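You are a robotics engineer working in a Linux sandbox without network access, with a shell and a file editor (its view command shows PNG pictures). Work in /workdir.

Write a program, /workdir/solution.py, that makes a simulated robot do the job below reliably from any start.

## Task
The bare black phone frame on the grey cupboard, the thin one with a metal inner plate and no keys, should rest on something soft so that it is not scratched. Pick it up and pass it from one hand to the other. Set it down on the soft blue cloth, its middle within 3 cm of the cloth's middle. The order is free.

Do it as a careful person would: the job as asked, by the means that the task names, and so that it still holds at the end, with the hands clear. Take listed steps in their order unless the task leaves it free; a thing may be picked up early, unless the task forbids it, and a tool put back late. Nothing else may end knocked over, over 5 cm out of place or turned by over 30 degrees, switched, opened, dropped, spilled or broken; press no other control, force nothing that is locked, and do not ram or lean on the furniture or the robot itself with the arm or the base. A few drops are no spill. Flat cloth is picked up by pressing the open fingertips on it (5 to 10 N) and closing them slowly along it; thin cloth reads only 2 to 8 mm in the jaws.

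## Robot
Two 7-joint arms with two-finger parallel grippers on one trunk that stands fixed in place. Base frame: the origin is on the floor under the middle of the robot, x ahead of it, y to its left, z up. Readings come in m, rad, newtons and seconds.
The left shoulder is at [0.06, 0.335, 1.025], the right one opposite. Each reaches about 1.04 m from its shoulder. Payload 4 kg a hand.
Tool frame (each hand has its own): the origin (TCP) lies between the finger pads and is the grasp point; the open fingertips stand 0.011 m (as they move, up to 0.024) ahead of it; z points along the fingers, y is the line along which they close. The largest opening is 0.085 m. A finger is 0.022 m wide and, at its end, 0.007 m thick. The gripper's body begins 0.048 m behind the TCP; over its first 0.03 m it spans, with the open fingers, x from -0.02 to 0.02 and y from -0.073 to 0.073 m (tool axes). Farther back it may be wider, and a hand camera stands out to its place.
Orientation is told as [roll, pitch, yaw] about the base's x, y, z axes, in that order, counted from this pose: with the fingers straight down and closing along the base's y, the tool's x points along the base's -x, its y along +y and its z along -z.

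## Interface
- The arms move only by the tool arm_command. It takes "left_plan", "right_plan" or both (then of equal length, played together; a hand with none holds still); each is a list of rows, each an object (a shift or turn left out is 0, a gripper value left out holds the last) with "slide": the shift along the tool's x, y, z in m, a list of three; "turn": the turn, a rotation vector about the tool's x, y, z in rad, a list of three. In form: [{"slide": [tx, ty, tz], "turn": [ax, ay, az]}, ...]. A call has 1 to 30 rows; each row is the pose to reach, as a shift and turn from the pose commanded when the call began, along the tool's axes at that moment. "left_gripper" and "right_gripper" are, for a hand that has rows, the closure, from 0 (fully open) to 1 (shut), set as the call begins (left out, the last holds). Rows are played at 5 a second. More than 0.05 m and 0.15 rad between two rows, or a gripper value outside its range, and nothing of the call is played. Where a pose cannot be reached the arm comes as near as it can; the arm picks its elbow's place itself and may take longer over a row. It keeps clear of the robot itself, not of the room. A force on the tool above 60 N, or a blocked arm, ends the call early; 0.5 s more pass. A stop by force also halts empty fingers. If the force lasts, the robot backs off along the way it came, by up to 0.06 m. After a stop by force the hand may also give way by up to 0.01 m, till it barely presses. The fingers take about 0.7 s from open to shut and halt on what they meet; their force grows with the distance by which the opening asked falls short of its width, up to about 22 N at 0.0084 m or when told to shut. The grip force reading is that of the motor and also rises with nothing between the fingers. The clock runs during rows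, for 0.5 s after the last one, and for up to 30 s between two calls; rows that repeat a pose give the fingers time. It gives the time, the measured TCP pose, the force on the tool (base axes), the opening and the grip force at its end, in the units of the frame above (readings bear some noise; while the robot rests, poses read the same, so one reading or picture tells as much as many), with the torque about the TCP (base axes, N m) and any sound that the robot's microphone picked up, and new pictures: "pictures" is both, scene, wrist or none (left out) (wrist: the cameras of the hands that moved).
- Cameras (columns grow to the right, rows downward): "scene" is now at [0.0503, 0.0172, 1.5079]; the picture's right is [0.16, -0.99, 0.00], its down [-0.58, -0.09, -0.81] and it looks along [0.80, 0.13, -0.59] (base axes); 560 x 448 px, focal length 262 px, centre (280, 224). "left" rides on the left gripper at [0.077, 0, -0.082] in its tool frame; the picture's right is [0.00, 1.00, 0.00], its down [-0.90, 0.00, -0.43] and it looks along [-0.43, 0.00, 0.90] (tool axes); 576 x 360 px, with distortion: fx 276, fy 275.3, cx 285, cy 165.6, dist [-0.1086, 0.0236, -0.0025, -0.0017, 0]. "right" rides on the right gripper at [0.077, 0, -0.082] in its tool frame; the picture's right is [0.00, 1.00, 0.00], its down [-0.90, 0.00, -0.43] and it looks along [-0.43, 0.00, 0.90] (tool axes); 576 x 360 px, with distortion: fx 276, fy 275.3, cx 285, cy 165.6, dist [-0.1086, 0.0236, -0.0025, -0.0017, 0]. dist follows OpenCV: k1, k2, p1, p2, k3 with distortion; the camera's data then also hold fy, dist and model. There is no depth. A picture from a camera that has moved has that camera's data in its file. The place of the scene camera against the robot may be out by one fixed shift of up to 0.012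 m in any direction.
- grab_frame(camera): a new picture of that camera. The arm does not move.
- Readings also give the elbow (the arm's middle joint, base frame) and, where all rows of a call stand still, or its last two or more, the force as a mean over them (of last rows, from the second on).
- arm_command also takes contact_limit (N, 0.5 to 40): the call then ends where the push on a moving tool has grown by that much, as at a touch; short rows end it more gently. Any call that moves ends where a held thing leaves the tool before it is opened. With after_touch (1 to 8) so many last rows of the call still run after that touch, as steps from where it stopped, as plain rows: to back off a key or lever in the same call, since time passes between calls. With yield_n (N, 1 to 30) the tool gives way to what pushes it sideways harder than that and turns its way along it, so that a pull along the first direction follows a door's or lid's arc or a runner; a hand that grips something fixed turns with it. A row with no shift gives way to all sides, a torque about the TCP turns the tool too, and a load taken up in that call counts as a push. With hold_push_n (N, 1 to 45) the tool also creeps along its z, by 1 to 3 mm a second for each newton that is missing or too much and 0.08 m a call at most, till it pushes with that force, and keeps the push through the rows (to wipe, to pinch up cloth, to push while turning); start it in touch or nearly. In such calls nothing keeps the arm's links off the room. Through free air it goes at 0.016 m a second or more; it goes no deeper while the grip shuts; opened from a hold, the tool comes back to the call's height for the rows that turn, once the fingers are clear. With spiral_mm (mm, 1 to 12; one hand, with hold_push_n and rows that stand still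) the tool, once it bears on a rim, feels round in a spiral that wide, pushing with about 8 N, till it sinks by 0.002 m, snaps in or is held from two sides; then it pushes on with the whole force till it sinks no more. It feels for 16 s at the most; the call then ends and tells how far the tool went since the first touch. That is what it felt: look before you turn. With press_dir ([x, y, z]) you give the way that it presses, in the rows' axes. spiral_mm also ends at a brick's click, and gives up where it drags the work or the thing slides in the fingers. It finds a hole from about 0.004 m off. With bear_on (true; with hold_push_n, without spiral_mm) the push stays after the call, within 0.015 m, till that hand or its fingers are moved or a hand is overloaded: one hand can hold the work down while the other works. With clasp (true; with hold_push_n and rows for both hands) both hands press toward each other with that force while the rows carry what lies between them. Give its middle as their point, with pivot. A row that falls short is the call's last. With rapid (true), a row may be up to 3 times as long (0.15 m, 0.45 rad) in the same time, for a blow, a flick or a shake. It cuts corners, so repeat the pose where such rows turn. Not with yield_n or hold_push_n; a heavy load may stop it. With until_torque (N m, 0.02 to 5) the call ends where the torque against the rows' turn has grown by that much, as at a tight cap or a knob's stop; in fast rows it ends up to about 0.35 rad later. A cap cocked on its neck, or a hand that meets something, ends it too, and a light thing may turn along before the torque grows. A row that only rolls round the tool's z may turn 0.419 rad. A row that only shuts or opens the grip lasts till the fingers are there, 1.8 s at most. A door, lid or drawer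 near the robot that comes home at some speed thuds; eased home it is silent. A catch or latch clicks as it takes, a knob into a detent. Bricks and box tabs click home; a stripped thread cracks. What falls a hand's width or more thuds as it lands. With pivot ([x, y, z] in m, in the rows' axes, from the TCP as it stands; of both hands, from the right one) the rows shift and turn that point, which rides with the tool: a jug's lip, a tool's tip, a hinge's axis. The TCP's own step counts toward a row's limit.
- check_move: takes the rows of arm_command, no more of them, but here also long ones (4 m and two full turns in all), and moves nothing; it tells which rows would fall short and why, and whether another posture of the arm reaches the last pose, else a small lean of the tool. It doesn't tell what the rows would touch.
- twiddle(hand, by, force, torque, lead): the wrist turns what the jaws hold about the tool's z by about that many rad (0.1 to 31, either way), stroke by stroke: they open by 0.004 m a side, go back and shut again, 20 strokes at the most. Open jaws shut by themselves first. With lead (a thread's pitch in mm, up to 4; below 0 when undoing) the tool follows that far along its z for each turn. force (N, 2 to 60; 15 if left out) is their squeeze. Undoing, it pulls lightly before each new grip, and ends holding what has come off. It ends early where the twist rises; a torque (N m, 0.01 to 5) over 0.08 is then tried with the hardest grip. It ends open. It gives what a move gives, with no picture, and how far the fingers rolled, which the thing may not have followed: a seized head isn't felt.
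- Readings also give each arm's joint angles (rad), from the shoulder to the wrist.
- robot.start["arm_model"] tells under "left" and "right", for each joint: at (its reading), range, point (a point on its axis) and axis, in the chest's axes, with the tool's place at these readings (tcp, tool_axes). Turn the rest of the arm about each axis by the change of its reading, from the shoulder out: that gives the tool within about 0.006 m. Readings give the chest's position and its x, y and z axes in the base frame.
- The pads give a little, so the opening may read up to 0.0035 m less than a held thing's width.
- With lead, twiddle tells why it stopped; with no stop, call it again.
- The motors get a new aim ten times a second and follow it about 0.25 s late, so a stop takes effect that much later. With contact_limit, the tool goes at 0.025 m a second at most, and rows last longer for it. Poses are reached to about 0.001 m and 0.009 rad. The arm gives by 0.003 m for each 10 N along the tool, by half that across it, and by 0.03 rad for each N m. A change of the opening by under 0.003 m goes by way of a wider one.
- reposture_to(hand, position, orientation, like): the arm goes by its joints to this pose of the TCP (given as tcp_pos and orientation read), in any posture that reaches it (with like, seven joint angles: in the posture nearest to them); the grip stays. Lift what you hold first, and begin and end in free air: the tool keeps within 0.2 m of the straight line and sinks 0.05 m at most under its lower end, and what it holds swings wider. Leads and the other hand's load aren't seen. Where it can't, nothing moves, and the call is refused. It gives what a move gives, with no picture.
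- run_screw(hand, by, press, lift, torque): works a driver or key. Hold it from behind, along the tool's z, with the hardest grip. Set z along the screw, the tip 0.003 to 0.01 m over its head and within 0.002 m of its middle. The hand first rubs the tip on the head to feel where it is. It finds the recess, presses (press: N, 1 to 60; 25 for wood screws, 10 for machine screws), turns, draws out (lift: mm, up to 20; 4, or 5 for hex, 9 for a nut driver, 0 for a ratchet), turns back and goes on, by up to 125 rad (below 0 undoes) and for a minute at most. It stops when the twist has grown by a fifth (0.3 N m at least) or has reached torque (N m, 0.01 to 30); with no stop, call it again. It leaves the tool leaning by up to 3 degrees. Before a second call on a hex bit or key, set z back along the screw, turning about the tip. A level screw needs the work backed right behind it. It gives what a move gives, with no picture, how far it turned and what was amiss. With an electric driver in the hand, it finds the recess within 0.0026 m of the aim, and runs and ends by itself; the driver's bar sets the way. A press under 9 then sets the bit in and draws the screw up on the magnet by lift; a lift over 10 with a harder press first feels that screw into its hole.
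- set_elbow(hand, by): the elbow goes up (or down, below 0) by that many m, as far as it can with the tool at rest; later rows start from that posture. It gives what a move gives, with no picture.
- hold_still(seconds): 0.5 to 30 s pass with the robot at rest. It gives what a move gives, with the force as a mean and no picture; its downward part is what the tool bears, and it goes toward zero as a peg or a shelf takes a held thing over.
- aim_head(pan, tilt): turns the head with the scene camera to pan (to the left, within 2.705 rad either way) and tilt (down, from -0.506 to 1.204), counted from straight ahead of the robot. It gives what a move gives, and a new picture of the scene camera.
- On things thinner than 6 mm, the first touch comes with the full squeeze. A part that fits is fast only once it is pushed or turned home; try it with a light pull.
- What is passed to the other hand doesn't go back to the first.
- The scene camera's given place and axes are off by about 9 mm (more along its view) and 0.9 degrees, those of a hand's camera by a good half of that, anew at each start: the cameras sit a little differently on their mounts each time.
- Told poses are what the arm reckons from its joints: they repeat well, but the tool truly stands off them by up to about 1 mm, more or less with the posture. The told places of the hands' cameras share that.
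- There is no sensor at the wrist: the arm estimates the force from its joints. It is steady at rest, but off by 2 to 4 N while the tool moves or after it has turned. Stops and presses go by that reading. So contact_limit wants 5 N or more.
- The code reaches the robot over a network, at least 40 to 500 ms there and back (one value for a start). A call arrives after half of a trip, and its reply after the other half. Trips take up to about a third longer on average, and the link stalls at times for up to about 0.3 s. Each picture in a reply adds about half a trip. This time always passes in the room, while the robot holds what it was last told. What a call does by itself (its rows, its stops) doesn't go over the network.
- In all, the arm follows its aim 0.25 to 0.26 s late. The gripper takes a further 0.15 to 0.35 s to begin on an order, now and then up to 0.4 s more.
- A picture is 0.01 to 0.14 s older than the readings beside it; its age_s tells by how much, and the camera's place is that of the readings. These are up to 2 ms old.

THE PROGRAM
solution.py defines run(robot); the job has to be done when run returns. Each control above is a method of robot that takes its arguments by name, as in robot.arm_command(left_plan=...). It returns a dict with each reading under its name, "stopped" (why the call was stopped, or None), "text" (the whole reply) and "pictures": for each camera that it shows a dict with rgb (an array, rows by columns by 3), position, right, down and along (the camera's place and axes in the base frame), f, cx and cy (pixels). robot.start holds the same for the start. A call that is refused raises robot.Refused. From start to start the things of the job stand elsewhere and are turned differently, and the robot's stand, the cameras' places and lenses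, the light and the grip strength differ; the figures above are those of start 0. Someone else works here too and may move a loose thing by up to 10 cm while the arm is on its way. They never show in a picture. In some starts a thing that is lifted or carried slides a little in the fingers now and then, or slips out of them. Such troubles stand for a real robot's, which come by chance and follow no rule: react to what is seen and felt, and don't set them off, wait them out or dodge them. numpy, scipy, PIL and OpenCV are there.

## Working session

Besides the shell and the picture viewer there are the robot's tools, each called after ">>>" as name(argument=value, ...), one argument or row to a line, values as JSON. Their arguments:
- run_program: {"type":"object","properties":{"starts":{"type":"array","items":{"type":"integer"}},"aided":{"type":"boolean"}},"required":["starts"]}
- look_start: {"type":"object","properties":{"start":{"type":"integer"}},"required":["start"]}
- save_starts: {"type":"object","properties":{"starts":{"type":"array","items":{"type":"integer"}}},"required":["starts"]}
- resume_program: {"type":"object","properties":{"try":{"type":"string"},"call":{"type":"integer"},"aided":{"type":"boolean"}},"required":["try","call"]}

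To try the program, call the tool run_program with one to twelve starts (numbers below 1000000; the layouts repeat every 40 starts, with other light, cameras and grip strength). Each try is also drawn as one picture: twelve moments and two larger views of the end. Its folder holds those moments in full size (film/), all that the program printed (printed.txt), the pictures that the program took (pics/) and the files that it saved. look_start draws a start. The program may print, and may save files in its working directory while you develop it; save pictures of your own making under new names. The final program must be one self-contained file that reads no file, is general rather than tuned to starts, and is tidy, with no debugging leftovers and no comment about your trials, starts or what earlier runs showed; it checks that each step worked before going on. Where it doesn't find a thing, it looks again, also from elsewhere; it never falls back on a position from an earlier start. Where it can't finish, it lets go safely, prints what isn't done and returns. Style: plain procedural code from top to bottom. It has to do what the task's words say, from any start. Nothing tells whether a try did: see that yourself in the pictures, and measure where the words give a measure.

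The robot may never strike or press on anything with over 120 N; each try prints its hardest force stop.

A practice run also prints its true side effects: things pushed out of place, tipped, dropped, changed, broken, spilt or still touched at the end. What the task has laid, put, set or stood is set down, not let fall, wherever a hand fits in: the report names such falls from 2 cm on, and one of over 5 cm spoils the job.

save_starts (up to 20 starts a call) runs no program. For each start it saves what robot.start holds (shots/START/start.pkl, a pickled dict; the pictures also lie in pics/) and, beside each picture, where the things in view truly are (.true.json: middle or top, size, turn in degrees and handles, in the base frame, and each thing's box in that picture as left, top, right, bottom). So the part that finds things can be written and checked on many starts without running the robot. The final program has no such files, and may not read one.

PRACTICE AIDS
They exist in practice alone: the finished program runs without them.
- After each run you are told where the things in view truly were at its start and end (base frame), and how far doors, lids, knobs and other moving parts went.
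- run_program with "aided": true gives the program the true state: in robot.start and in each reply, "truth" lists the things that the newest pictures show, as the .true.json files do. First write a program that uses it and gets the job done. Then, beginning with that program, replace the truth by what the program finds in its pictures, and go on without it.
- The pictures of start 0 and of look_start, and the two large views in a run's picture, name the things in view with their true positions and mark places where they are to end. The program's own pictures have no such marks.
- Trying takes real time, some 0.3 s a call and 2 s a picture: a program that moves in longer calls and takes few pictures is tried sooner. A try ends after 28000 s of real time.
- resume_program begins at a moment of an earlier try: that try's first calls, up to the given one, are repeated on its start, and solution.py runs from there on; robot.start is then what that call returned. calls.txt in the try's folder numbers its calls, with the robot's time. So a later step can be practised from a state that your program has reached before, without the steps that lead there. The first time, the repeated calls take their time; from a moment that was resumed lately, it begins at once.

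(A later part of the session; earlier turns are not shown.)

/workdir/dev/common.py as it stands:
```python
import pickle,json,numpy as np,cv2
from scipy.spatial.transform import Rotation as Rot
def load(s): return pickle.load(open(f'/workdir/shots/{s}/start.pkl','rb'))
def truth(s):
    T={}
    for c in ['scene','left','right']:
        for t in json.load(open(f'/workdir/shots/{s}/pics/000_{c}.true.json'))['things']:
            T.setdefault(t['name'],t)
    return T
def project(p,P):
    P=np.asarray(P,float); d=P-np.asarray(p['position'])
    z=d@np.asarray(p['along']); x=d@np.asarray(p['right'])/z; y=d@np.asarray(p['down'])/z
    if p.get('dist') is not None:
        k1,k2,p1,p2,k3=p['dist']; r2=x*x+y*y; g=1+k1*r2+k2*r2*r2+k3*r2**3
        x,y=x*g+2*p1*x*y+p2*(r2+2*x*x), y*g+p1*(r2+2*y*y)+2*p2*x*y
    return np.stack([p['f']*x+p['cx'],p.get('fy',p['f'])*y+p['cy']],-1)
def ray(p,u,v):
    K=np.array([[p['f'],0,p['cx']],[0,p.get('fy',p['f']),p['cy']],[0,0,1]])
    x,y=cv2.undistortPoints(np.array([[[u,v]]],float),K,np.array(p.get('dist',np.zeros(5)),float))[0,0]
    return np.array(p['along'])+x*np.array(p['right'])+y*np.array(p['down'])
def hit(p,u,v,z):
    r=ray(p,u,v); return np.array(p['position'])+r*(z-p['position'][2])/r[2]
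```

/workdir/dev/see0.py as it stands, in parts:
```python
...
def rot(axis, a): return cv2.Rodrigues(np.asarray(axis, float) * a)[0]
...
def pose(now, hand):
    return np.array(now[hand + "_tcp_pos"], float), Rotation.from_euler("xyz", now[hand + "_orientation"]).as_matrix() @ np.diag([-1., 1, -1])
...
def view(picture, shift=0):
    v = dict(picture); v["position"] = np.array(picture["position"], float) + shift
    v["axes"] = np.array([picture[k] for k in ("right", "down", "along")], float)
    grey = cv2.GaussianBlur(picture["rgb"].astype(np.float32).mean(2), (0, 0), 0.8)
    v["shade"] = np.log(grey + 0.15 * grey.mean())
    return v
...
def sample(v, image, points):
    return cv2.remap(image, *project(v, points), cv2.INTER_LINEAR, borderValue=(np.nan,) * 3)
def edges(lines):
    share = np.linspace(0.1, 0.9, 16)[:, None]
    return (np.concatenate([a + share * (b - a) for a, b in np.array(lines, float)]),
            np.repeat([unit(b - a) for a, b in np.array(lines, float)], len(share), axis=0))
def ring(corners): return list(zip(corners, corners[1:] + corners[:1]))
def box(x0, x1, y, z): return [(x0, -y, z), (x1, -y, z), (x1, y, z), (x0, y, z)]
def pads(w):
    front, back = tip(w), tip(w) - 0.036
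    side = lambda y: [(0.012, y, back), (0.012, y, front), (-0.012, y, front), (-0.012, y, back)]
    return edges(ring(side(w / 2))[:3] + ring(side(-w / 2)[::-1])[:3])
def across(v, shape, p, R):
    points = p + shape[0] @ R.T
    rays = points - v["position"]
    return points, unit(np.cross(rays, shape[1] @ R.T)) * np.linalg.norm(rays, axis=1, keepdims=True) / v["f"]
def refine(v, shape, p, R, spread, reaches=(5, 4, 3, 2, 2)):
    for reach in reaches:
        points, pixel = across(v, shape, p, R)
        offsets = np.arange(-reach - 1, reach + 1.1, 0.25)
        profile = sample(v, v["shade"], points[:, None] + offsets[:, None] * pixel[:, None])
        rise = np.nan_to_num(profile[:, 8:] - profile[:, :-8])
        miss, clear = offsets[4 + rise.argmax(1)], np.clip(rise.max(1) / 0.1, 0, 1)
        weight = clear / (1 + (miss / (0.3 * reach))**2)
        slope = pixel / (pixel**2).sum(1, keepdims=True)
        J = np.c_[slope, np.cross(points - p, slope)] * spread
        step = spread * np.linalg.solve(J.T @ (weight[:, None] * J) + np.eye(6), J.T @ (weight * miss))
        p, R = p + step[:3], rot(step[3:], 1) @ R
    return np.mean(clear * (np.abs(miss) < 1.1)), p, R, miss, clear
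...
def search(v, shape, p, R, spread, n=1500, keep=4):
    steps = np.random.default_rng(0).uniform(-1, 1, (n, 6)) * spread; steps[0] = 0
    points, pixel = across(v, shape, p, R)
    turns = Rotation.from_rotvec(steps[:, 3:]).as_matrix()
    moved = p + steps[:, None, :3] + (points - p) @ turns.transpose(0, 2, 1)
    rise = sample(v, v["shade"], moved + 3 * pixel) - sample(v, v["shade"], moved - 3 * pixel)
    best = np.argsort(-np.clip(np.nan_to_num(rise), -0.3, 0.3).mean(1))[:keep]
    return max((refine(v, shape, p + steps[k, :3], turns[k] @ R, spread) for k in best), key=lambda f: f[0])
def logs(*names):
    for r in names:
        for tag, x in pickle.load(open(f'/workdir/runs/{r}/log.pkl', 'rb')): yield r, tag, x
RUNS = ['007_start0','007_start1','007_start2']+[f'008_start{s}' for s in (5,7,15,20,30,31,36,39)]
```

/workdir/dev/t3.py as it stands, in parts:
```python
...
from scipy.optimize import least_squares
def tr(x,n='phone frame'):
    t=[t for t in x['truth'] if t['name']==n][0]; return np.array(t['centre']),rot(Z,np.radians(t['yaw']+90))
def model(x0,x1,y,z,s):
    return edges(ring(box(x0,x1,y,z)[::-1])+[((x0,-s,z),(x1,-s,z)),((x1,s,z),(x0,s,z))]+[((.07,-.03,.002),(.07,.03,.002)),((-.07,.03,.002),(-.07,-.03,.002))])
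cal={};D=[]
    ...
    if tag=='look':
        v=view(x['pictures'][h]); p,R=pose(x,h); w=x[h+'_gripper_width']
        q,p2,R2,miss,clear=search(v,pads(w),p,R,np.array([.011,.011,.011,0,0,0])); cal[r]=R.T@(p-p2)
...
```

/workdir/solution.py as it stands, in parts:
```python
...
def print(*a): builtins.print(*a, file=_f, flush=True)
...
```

```bash
cd /workdir/dev; python3 - <<'E'
s=open('see0.py').read()
s=s.replace('''v["shade"] = np.log(grey + 0.15 * grey.mean())''','''v["shade"] = grey + 0.15 * grey.mean()''')
s=s.replace('''rise = np.nan_to_num(profile[:, 8:] - profile[:, :-8])''','''rise = np.nan_to_num((profile[:, 8:] - profile[:, :-8]) / profile.mean(1, keepdims=True))''')
s=s.replace('''rise = sample(v, v["shade"], moved + 3 * pixel) - sample(v, v["shade"], moved - 3 * pixel)''','''rise = np.log(sample(v, v["shade"], moved + 3 * pixel) / sample(v, v["shade"], moved - 3 * pixel))''')
open('see0.py','w').write(s)
E
cat > t4.py <<'E'
from see0 import *
def tr(x,n='phone frame'):
    t=[t for t in x['truth'] if t['name']==n][0]; return np.array(t['centre']),rot(Z,np.radians(t['yaw']+90))
cal={};D=[]
np.set_printoptions(precision=2,suppress=True,linewidth=200)
MM=[]
for r,tag,x in logs(*RUNS):
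    h='left'
    if tag=='look':
        v=view(x['pictures'][h]); p,R=pose(x,h); w=x[h+'_gripper_width']
        q,p2,R2,miss,clear=search(v,pads(w),p,R,np.array([.011,.011,.011,0,0,0])); cal[r]=R.T@(p-p2); MM.append(np.r_[q,[np.median(m) for m in miss.reshape(6,-1)]])
    if tag in('touch','hover'):
        p,R=pose(x,h); D.append((r,tag,view(x['pictures'][h],R@cal[r]),)+tr(x))
print(np.mean(MM,0))
for T in('touch','hover'):
  E=[]
  for r,tag,v,c,F in D:
    if tag!=T: continue
    xs=np.arange(-.08,.08,.0001); ys=np.arange(-.04,.04,.0001)
    def edge(line,lo,hi,sg,ts):
        d=sg*np.gradient(cv2.GaussianBlur(line[None],(0,0),4)[0]); m=(ts>lo)&(ts<hi); return ts[m][d[m].argmax()]*1e3
    def prof(xs,ys,z):
        gx,gy=np.meshgrid(xs,ys,indexing='ij'); return sample(v,v['shade'],c+np.dstack([gx,gy,0*gx+z])@F.T)
    e=[]
    a=prof(xs,np.r_[np.arange(-.024,-.008,.001),np.arange(.008,.024,.001)],-.001).mean(1)
    e+=[edge(a,-.05,-.04,1,xs),edge(a,.024,.034,-1,xs)]
    a=prof(np.arange(-.035,-.005,.001),ys,-.001).mean(0)
    e+=[edge(a,-.031,-.024,1,ys),edge(a,.024,.031,-1,ys),edge(a,-.009,-.001,-1,ys),edge(a,.001,.009,1,ys)]
    a=prof(xs,np.arange(-.024,.024,.001),.003).mean(1)
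    e+=[edge(a,-.076,-.065,-1,xs),edge(a,.065,.076,1,xs)]
    a=prof(np.arange(-.03,.06,.001),ys,.003).min(0)
    e+=[edge(a,-.038,-.03,-1,ys),edge(a,.03,.038,1,ys)]
    E.append(e)
  print(T); print(np.median(E,0)); print(np.std(E,0))
E
python3 t4.py
```

```text
[ 0.89  0.12 -0.01  0.16  0.06  0.01  0.02]
touch
[-47.1  27.3 -27.3  27.1  -4.    6.3 -70.8  68.1 -34.1  33.5]
[0.26 0.46 0.45 0.42 0.43 0.43 0.17 1.87 1.18 1.06]
hover
[-46.7  27.4 -27.   27.1  -3.8   6.5 -70.3  69.4 -33.7  33.8]
[0.69 0.82 0.52 0.51 0.55 0.52 1.64 2.56 0.61 1.02]
```

```bash
cd /workdir/dev; sed -i 's/+\[((x0,-s,z),(x1,-s,z)),((x1,s,z),(x0,s,z))\]/+[((x0,-.0039,z),(x1,-.0039,z)),((x1,.0064,z),(x0,.0064,z))]/; s/,.002)/,.003)/g' t3.py; python3 t3.py "(-.047,.0275,.0271,-.001,.0052)" v
```

```text
[[ 0.96 -0.67  0.26  0.57  0.26  1.51 -0.03  0.5  -0.25  0.25  0.25  0.    0.    0.    0.5 ]
 [ 0.94 -0.54 -0.11  0.71  0.46  1.66  0.07  0.5  -0.38  0.5   0.38  0.    0.12  0.    0.5 ]
 [ 0.97  0.    0.18  1.12 -0.05  1.52  0.12  0.5   0.    0.25  0.5   0.    0.12  0.    0.75]
 [ 0.95 -0.27 -0.78  0.7   0.43  2.05 -0.28  0.25 -0.5   0.25  0.12  0.    0.   -0.25  0.25]
 [ 0.95 -0.28 -0.11  1.22  0.24  2.14  0.34  0.25 -0.75  0.25  0.    0.    0.   -0.25  0.25]
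 [ 0.95 -0.62 -0.03 -0.34 -0.12  1.7  -0.51  0.25  0.    0.25  0.25 -0.12  0.25  0.    0.25]
 [ 0.95 -0.16  0.22  1.44 -0.24  1.8   0.56  0.5  -0.5   0.38  0.25  0.    0.12  0.    0.5 ]
 [ 0.96 -0.25 -0.05  0.55 -0.33  2.31 -0.27  0.25 -0.25  0.   -0.12  0.    0.   -0.25  0.  ]
 [ 0.89 -0.6  -1.19  1.48  1.53  0.14 -0.37  0.25  0.25  0.    0.5  -0.38  0.    0.25  0.25]
 [ 0.95 -0.4   0.01  1.01 -0.28  1.47  0.11  0.38  0.    0.25  0.5   0.    0.25  0.    0.25]
 [ 0.89 -0.25 -1.04  0.74  0.11  1.43 -0.32  0.25  0.    0.12  0.5   0.    0.25 -0.88  0.5 ]
 [ 0.87 -0.46 -0.67  0.24  1.39  3.03  0.03  0.5  -1.12  0.   -0.12  0.    0.5  -0.25  0.  ]
 [ 0.95 -0.48 -0.33  1.49 -0.1   2.06  0.37  0.5  -0.25  0.12  0.25 -0.12  0.    0.    0.25]]
touch med [ 0.95 -0.4  -0.11  0.74  0.11  1.7   0.03  0.38 -0.25  0.25  0.25  0.    0.12  0.    0.25]
touch std [0.03 0.19 0.47 0.51 0.57 0.63 0.31 0.12 0.35 0.14 0.22 0.1  0.15 0.26 0.21]
[[ 0.95  1.1   0.14  1.26  0.61  1.83 -0.06  0.25  0.    0.12  0.5   0.25  0.25  0.    0.25]
 [ 0.95 -0.    0.1  -0.58  0.04  1.41  0.21  0.25  0.    0.    0.38  0.    0.25  0.    0.12]
 [ 0.95  0.3  -0.26  2.1  -0.98  2.07  0.1   0.25 -0.25  0.25  0.25  0.    0.    0.    0.25]
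 [ 0.95 -0.36 -0.44  0.89  0.66  2.78 -0.29  0.25  0.    0.    0.25 -0.25  0.    0.    0.25]
 [ 0.95 -0.65  0.59  1.42  1.21  2.69  0.43  0.25  0.    0.    0.25 -0.25  0.    0.    0.25]
 [ 0.95 -1.08  0.33  0.5   0.49  2.85  0.02  0.5   0.    0.    0.25 -0.25  0.    0.    0.25]
 [ 0.95  0.21  0.39  1.45 -0.31  2.55  0.61  0.38  0.    0.    0.5   0.    0.25  0.    0.25]
 [ 0.96 -1.21  0.47  0.91  1.72  3.28 -0.11  0.25 -0.12  0.    0.25 -0.25  0.    0.    0.25]
 [ 0.91 -0.42 -0.75  1.46  3.43  0.62 -0.43  0.    0.12  0.    0.62 -0.62 -0.25  0.75  0.  ]
 [ 0.95 -0.27  0.29  0.37 -0.46  1.19  0.28  0.25  0.25  0.    0.5   0.    0.25  0.    0.25]
 [ 0.84  0.51 -0.92  0.56  2.11  0.13 -0.32  0.25  0.25 -0.12  0.75 -0.25  0.    2.    0.25]
 [ 0.83  0.4   0.2   1.19  0.15 -2.87  0.25  0.12  0.75  0.    0.75  0.    0.25  2.    0.25]
 [ 0.95  0.1  -1.26  0.98 -0.91  2.21 -0.21  0.25  0.    0.    0.5  -0.5  -0.25  0.    0.25]]
hover med [ 0.95 -0.    0.14  0.98  0.49  2.07  0.02  0.25  0.    0.    0.5  -0.25  0.    0.    0.25]
hover std [0.04 0.62 0.57 0.64 1.21 1.56 0.3  0.11 0.23 0.08 0.18 0.23 0.17 0.72 0.07]
[[ 0.86 -1.71  1.32  1.9   0.63 -1.23 -0.11  0.12 -1.    0.12  2.    0.    0.   -0.38  0.75]
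 [ 0.84 -3.45  0.98  5.24 -1.65 -1.03  0.62  0.25 -1.   -0.12  1.88 -0.25  0.25 -0.38  0.75]
 [ 0.76 -1.91 -0.4   0.36  1.11 -3.11 -0.18  0.    0.    0.    2.   -0.25 -0.25  2.    0.  ]
 [ 0.77 -3.61  2.09  2.18 -0.4  -0.03  0.2   0.25 -1.25  0.    1.75 -0.25  0.   -0.5   0.5 ]
 [ 0.86 -2.69  0.11  2.96 -1.83  0.75 -0.3   0.   -0.75  0.12  1.25  0.    0.   -0.38  0.5 ]
 [ 0.86 -2.19  2.34  3.93  0.99  0.34  0.29  0.   -0.75  0.12  1.75  0.    0.   -0.25  0.25]
 [ 0.86 -4.09 -0.96  3.44 -0.89  1.15 -0.23  0.   -0.75  0.25  1.75  0.    0.   -0.25  0.5 ]
 [ 0.87 -7.6   1.76  6.99  1.16 -1.48  0.34  0.   -0.5   0.    2.   -0.12  0.   -0.88  0.38]
 [ 0.95 -0.08  0.37  2.38  0.82  1.27  0.11  0.25 -0.25  0.12  0.75  0.    0.   -0.25  0.5 ]
 [ 0.81 -2.27 -0.41  5.78  2.2  -2.71  0.4   0.12  0.25  0.    1.75  0.    0.    0.5   0.25]
 [ 0.91 -2.74  0.98  5.63  0.72  0.88 -0.34  0.   -0.75  0.    1.   -0.25  0.   -0.25  0.25]]
look med [ 0.86 -2.69  0.98  3.44  0.72 -0.03  0.11  0.   -0.75  0.    1.75  0.    0.   -0.25  0.5 ]
look std [0.05 1.8  1.04 1.92 1.22 1.47 0.31 0.11 0.43 0.1  0.41 0.12 0.11 0.73 0.22]
```

```bash
cd /workdir/dev; cat > t5.py <<'E'
from see0 import *
import sys
np.set_printoptions(precision=2,suppress=True,linewidth=200)
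def tr(x,n='phone frame'):
    t=[t for t in x['truth'] if t['name']==n][0]; return np.array(t['centre']),rot(Z,np.radians(t['yaw']+90))
def model(x0,x1,y,z,e0,e1,ze):
    return edges(ring(box(x0,x1,y,z)[::-1])+[((x0,-.0039,z),(x1,-.0039,z)),((x1,.0064,z),(x0,.0064,z))]+[((e1,-.03,ze),(e1,.03,ze)),((e0,.03,ze),(e0,-.03,ze))])
cal={};D=[]
for r,tag,x in logs(*RUNS):
    h='left'
    if tag=='look':
        v=view(x['pictures'][h]); p,R=pose(x,h); w=x[h+'_gripper_width']
        q,p2,R2,miss,clear=search(v,pads(w),p,R,np.array([.011,.011,.011,0,0,0])); cal[r]=R.T@(p-p2)
    if tag in('touch','hover') and r[-2:] not in('30','36'):
        p,R=pose(x,h); D.append((r,tag,view(x['pictures'][h],R@cal[r]),)+tr(x))
M=model(*eval(sys.argv[1]))
for T in ('touch','hover'):
  E=[]
  for r,tag,v,c,F in D:
    if tag!=T: continue
    q,c2,F2,miss,clear=search(v,M,c,F,np.array([.005,.005,.005,0,0,.03]))
    E.append(miss*np.linalg.norm(across(v,M,c2,F2)[1],axis=1)*1e3)
  print(T);print(np.mean(E,0).reshape(-1,16))
E
python3 t5.py "(-.047,.0275,.0271,-.001,-.07,.07,.003)"
```

```text
touch
[[-0.04  0.05  0.01  0.05 -0.    0.    0.01 -0.01 -0.03 -0.04 -0.    0.   -0.04  0.08 -0.07  0.03]
 [-0.11 -0.15 -0.15 -0.14 -0.12 -0.12 -0.89 -0.57 -0.74 -0.06 -0.03 -0.08 -0.1  -0.1  -0.08 -0.08]
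 [-0.1  -0.09 -0.08 -0.1  -0.12 -0.06 -0.09  0.01 -0.14 -0.05 -0.12 -0.01 -0.17  0.   -0.15 -0.08]
 [ 0.39  0.37  0.37  0.39  0.38  0.41  0.41 -0.15  0.16  0.02  0.44  0.44  0.44  0.46  0.43  0.42]
 [ 0.02  0.1   0.05  0.06 -0.   -0.02  0.02  0.02  0.    0.    0.03  0.03  0.04  0.02 -0.05 -0.04]
 [ 0.13  0.08  0.08  0.08  0.09  0.06  0.16  0.14  0.15  0.13  0.11  0.09  0.08  0.09  0.13  0.15]
 [-1.07 -1.02 -1.04 -1.02 -0.99 -0.99 -0.95 -0.94 -0.97 -1.   -0.95 -0.99 -0.94 -0.91 -0.91 -0.98]
 [ 0.19  0.17  0.17  0.2   0.18  0.17  0.19  0.17  0.19  0.19  0.2   0.21  0.21  0.22  0.21  0.15]]
hover
[[-0.1  -0.25 -0.19 -0.06  0.    0.02 -0.08 -0.07  0.    0.04  0.02  0.   -0.    0.04 -0.04  0.  ]
 [-0.29 -0.31 -0.29 -0.29 -0.26 -0.26 -1.77 -1.77 -1.77 -0.24 -0.2  -0.13 -0.09 -0.09 -0.09 -0.11]
 [-0.26 -0.17 -0.13 -0.28 -0.28 -0.26 -0.22 -0.19 -0.25 -0.34 -0.3  -0.23 -0.13 -0.27 -0.38 -0.36]
 [ 0.33  0.37  0.29  0.56  0.56  0.54  0.52  0.91  1.   -1.66  0.5   0.77  0.5   0.46  0.46  0.42]
 [-0.06 -0.04 -0.04 -0.   -0.08  0.02 -0.02 -0.04 -0.17 -0.3  -0.07  0.08  0.04  0.17 -0.17 -0.13]
 [ 0.2   0.15  0.26  0.19  0.17  0.19  0.15  0.19  0.17  0.08  0.04  0.19 -0.13 -0.02  0.   -0.02]
 [-0.51 -0.56 -0.61 -0.47 -0.44 -0.39 -0.51 -0.47 -0.44 -0.47 -0.45 -0.4  -0.42 -0.38 -0.38 -0.38]
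 [ 0.23  0.23  0.25  0.27  0.22  0.22  0.23  0.25  0.16  0.2   0.2   0.2   0.17  0.25  0.29  0.25]]
```

```bash
cd /workdir/dev; python3 - <<'E'
from common import *
for s in range(40):
    d=load(s); print(s,*[np.round(d[h+'_tcp_pos'],2).tolist()+np.round(d[h+'_orientation'],1).tolist() for h in('left','right')], end=' | ' if s%2==0 else '\n')
print(d['arm_model']['left']['range'])
E
cat ../runs/008_start20/calls.txt | cut -c1-150 | tail -20; python3 -c "import cv2; print(cv2.__version__)"
```

```text
0 [0.43, 0.17, 1.06, 0.0, 0.0, -0.0] [0.49, -0.24, 1.0, 0.0, -0.0, -0.0] | 1 [0.49, 0.24, 1.02, 0.0, 0.0, 0.0] [0.44, -0.14, 1.05, 0.0, 0.0, 0.0]
2 [0.49, 0.24, 1.04, 0.0, 0.0, 0.0] [0.52, -0.17, 1.0, 0.0, 0.0, 0.0] | 3 [0.42, 0.18, 1.09, 0.0, 0.0, 0.0] [0.53, -0.27, 0.99, 0.0, 0.0, -0.0]
4 [0.45, 0.08, 1.08, 0.0, -0.0, 0.0] [0.51, -0.36, 1.01, 0.0, -0.0, 0.0] | 5 [0.44, 0.12, 1.04, 0.0, 0.0, -0.0] [0.41, -0.2, 1.09, 0.0, -0.0, 0.0]
6 [0.48, 0.26, 1.05, 0.0, 0.0, 0.0] [0.51, -0.17, 1.03, 0.0, 0.0, -0.0] | 7 [0.28, 0.6, 1.09, -0.0, 0.0, -0.0] [0.45, -0.11, 1.07, 0.0, 0.0, 0.0]
8 [0.49, 0.23, 0.99, 0.0, 0.0, 0.0] [0.55, -0.3, 0.99, 0.0, 0.0, 0.0] | 9 [0.5, 0.21, 1.02, -0.0, -0.0, 0.0] [0.48, -0.25, 1.03, 0.0, 0.0, 0.0]
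10 [0.44, 0.14, 1.07, 0.0, -0.0, 0.0] [0.41, -0.21, 1.08, 0.0, 0.0, 0.0] | 11 [0.51, 0.19, 0.99, 0.0, 0.0, -0.0] [0.42, -0.19, 1.08, 0.0, 0.0, -0.0]
12 [0.44, 0.13, 1.08, 0.0, 0.0, 0.0] [0.5, -0.22, 1.02, 0.0, -0.0, -0.0] | 13 [0.44, 0.12, 1.05, 0.0, 0.0, -0.0] [0.48, -0.26, 1.04, 0.0, 0.0, 0.0]
14 [0.51, 0.18, 0.99, 0.0, 0.0, 0.0] [0.5, -0.2, 1.04, 0.0, 0.0, 0.0] | 15 [0.49, 0.24, 1.0, 0.0, 0.0, 0.0] [0.5, -0.22, 1.0, 0.0, -0.0, 0.0]
16 [0.52, 0.15, 1.0, 0.0, 0.0, 0.0] [0.44, -0.32, 1.08, 0.0, 0.0, 0.0] | 17 [0.51, 0.18, 0.99, 0.0, 0.0, 0.0] [0.49, -0.23, 1.01, 0.0, -0.0, 0.0]
18 [0.46, 0.29, 1.03, -0.0, -0.0, -0.0] [0.44, -0.14, 1.07, 0.0, 0.0, 0.0] | 19 [0.44, 0.12, 1.08, 0.0, -0.0, -0.0] [0.48, -0.25, 1.07, 0.0, -0.0, -0.0]
20 [0.47, 0.28, 1.04, 0.0, 0.0, 0.0] [0.43, -0.15, 1.06, 0.0, 0.0, 0.0] | 21 [0.43, 0.17, 1.06, 0.0, -0.0, 0.0] [0.51, -0.19, 1.02, 0.0, 0.0, 0.0]
22 [0.42, 0.18, 1.07, 0.0, 0.0, 0.0] [0.5, -0.21, 1.05, 0.0, 0.0, 0.0] | 23 [0.51, 0.2, 1.05, 0.0, 0.0, 0.0] [0.51, -0.18, 1.03, 0.0, 0.0, -0.0]
24 [0.49, 0.23, 1.03, 0.0, 0.0, 0.0] [0.44, -0.13, 1.09, 0.0, -0.0, -0.0] | 25 [0.51, 0.18, 1.04, 0.0, 0.0, -0.0] [0.49, -0.24, 1.04, 0.0, -0.0, 0.0]
26 [0.43, 0.17, 1.06, 0.0, 0.0, 0.0] [0.51, -0.19, 1.01, 0.0, 0.0, 0.0] | 27 [0.48, 0.26, 1.08, 0.0, 0.0, 0.0] [0.51, -0.18, 1.01, 0.0, 0.0, -0.0]
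28 [0.48, 0.25, 1.03, 0.0, 0.0, 0.0] [0.5, -0.22, 0.98, 0.0, 0.0, 0.0] | 29 [0.52, 0.25, 1.01, 0.0, 0.0, -0.0] [0.5, -0.21, 1.05, 0.0, -0.0, 0.0]
30 [0.53, 0.1, 1.01, 0.0, 0.0, 0.0] [0.48, -0.26, 1.06, -0.0, -0.0, 0.0] | 31 [0.49, 0.23, 0.98, -0.0, 0.0, 0.0] [0.5, -0.22, 1.06, 0.0, -0.0, -0.0]
32 [0.42, 0.18, 1.07, 0.0, 0.0, 0.0] [0.5, -0.22, 1.01, -0.0, 0.0, 0.0] | 33 [0.52, 0.17, 0.99, -0.0, 0.0, 0.0] [0.48, -0.26, 1.06, 0.0, -0.0, 0.0]
34 [0.47, 0.27, 1.01, -0.0, -0.0, 0.0] [0.52, -0.16, 0.99, 0.0, -0.0, 0.0] | 35 [0.51, 0.19, 1.0, 0.0, -0.0, -0.0] [0.5, -0.21, 1.01, -0.0, 0.0, -0.0]
36 [0.51, 0.18, 1.03, 0.0, 0.0, 0.0] [0.49, -0.23, 1.02, 0.0, -0.0, 0.0] | 37 [0.47, 0.28, 1.08, 0.0, 0.0, 0.0] [0.44, -0.13, 1.08, 0.0, -0.0, -0.0]
38 [0.52, 0.27, 1.03, 0.0, -0.0, 0.0] [0.52, -0.16, 1.03, 0.0, 0.0, 0.0] | 39 [0.51, 0.18, 1.02, 0.0, 0.0, -0.0] [0.5, -0.36, 1.05, 0.0, -0.0, 0.0]
[[-3.05433, 3.05433], [-2.19911, 2.19911], [-3.05433, 3.05433], [0.03491, 2.53073], [-3.05433, 3.05433], [-2.04204, 2.04204], [-3.05433, 3.05433]]
5 27.0 s arm_command
6 28.6 s arm_command
7 29.5 s arm_command
8 32.9 s arm_command
9 33.8 s arm_command
10 35.6 s arm_command
11 37.3 s arm_command
12 41.2 s arm_command
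13 43.7 s arm_command
14 44.9 s arm_command
15 46.6 s arm_command
16 48.7 s arm_command
17 50.0 s arm_command
18 51.6 s arm_command
19 54.7 s arm_command
20 58.7 s arm_command
21 60.1 s arm_command
22 63.7 s arm_command
23 69.4 s arm_command
24 71.4 s arm_command
4.12.0
```

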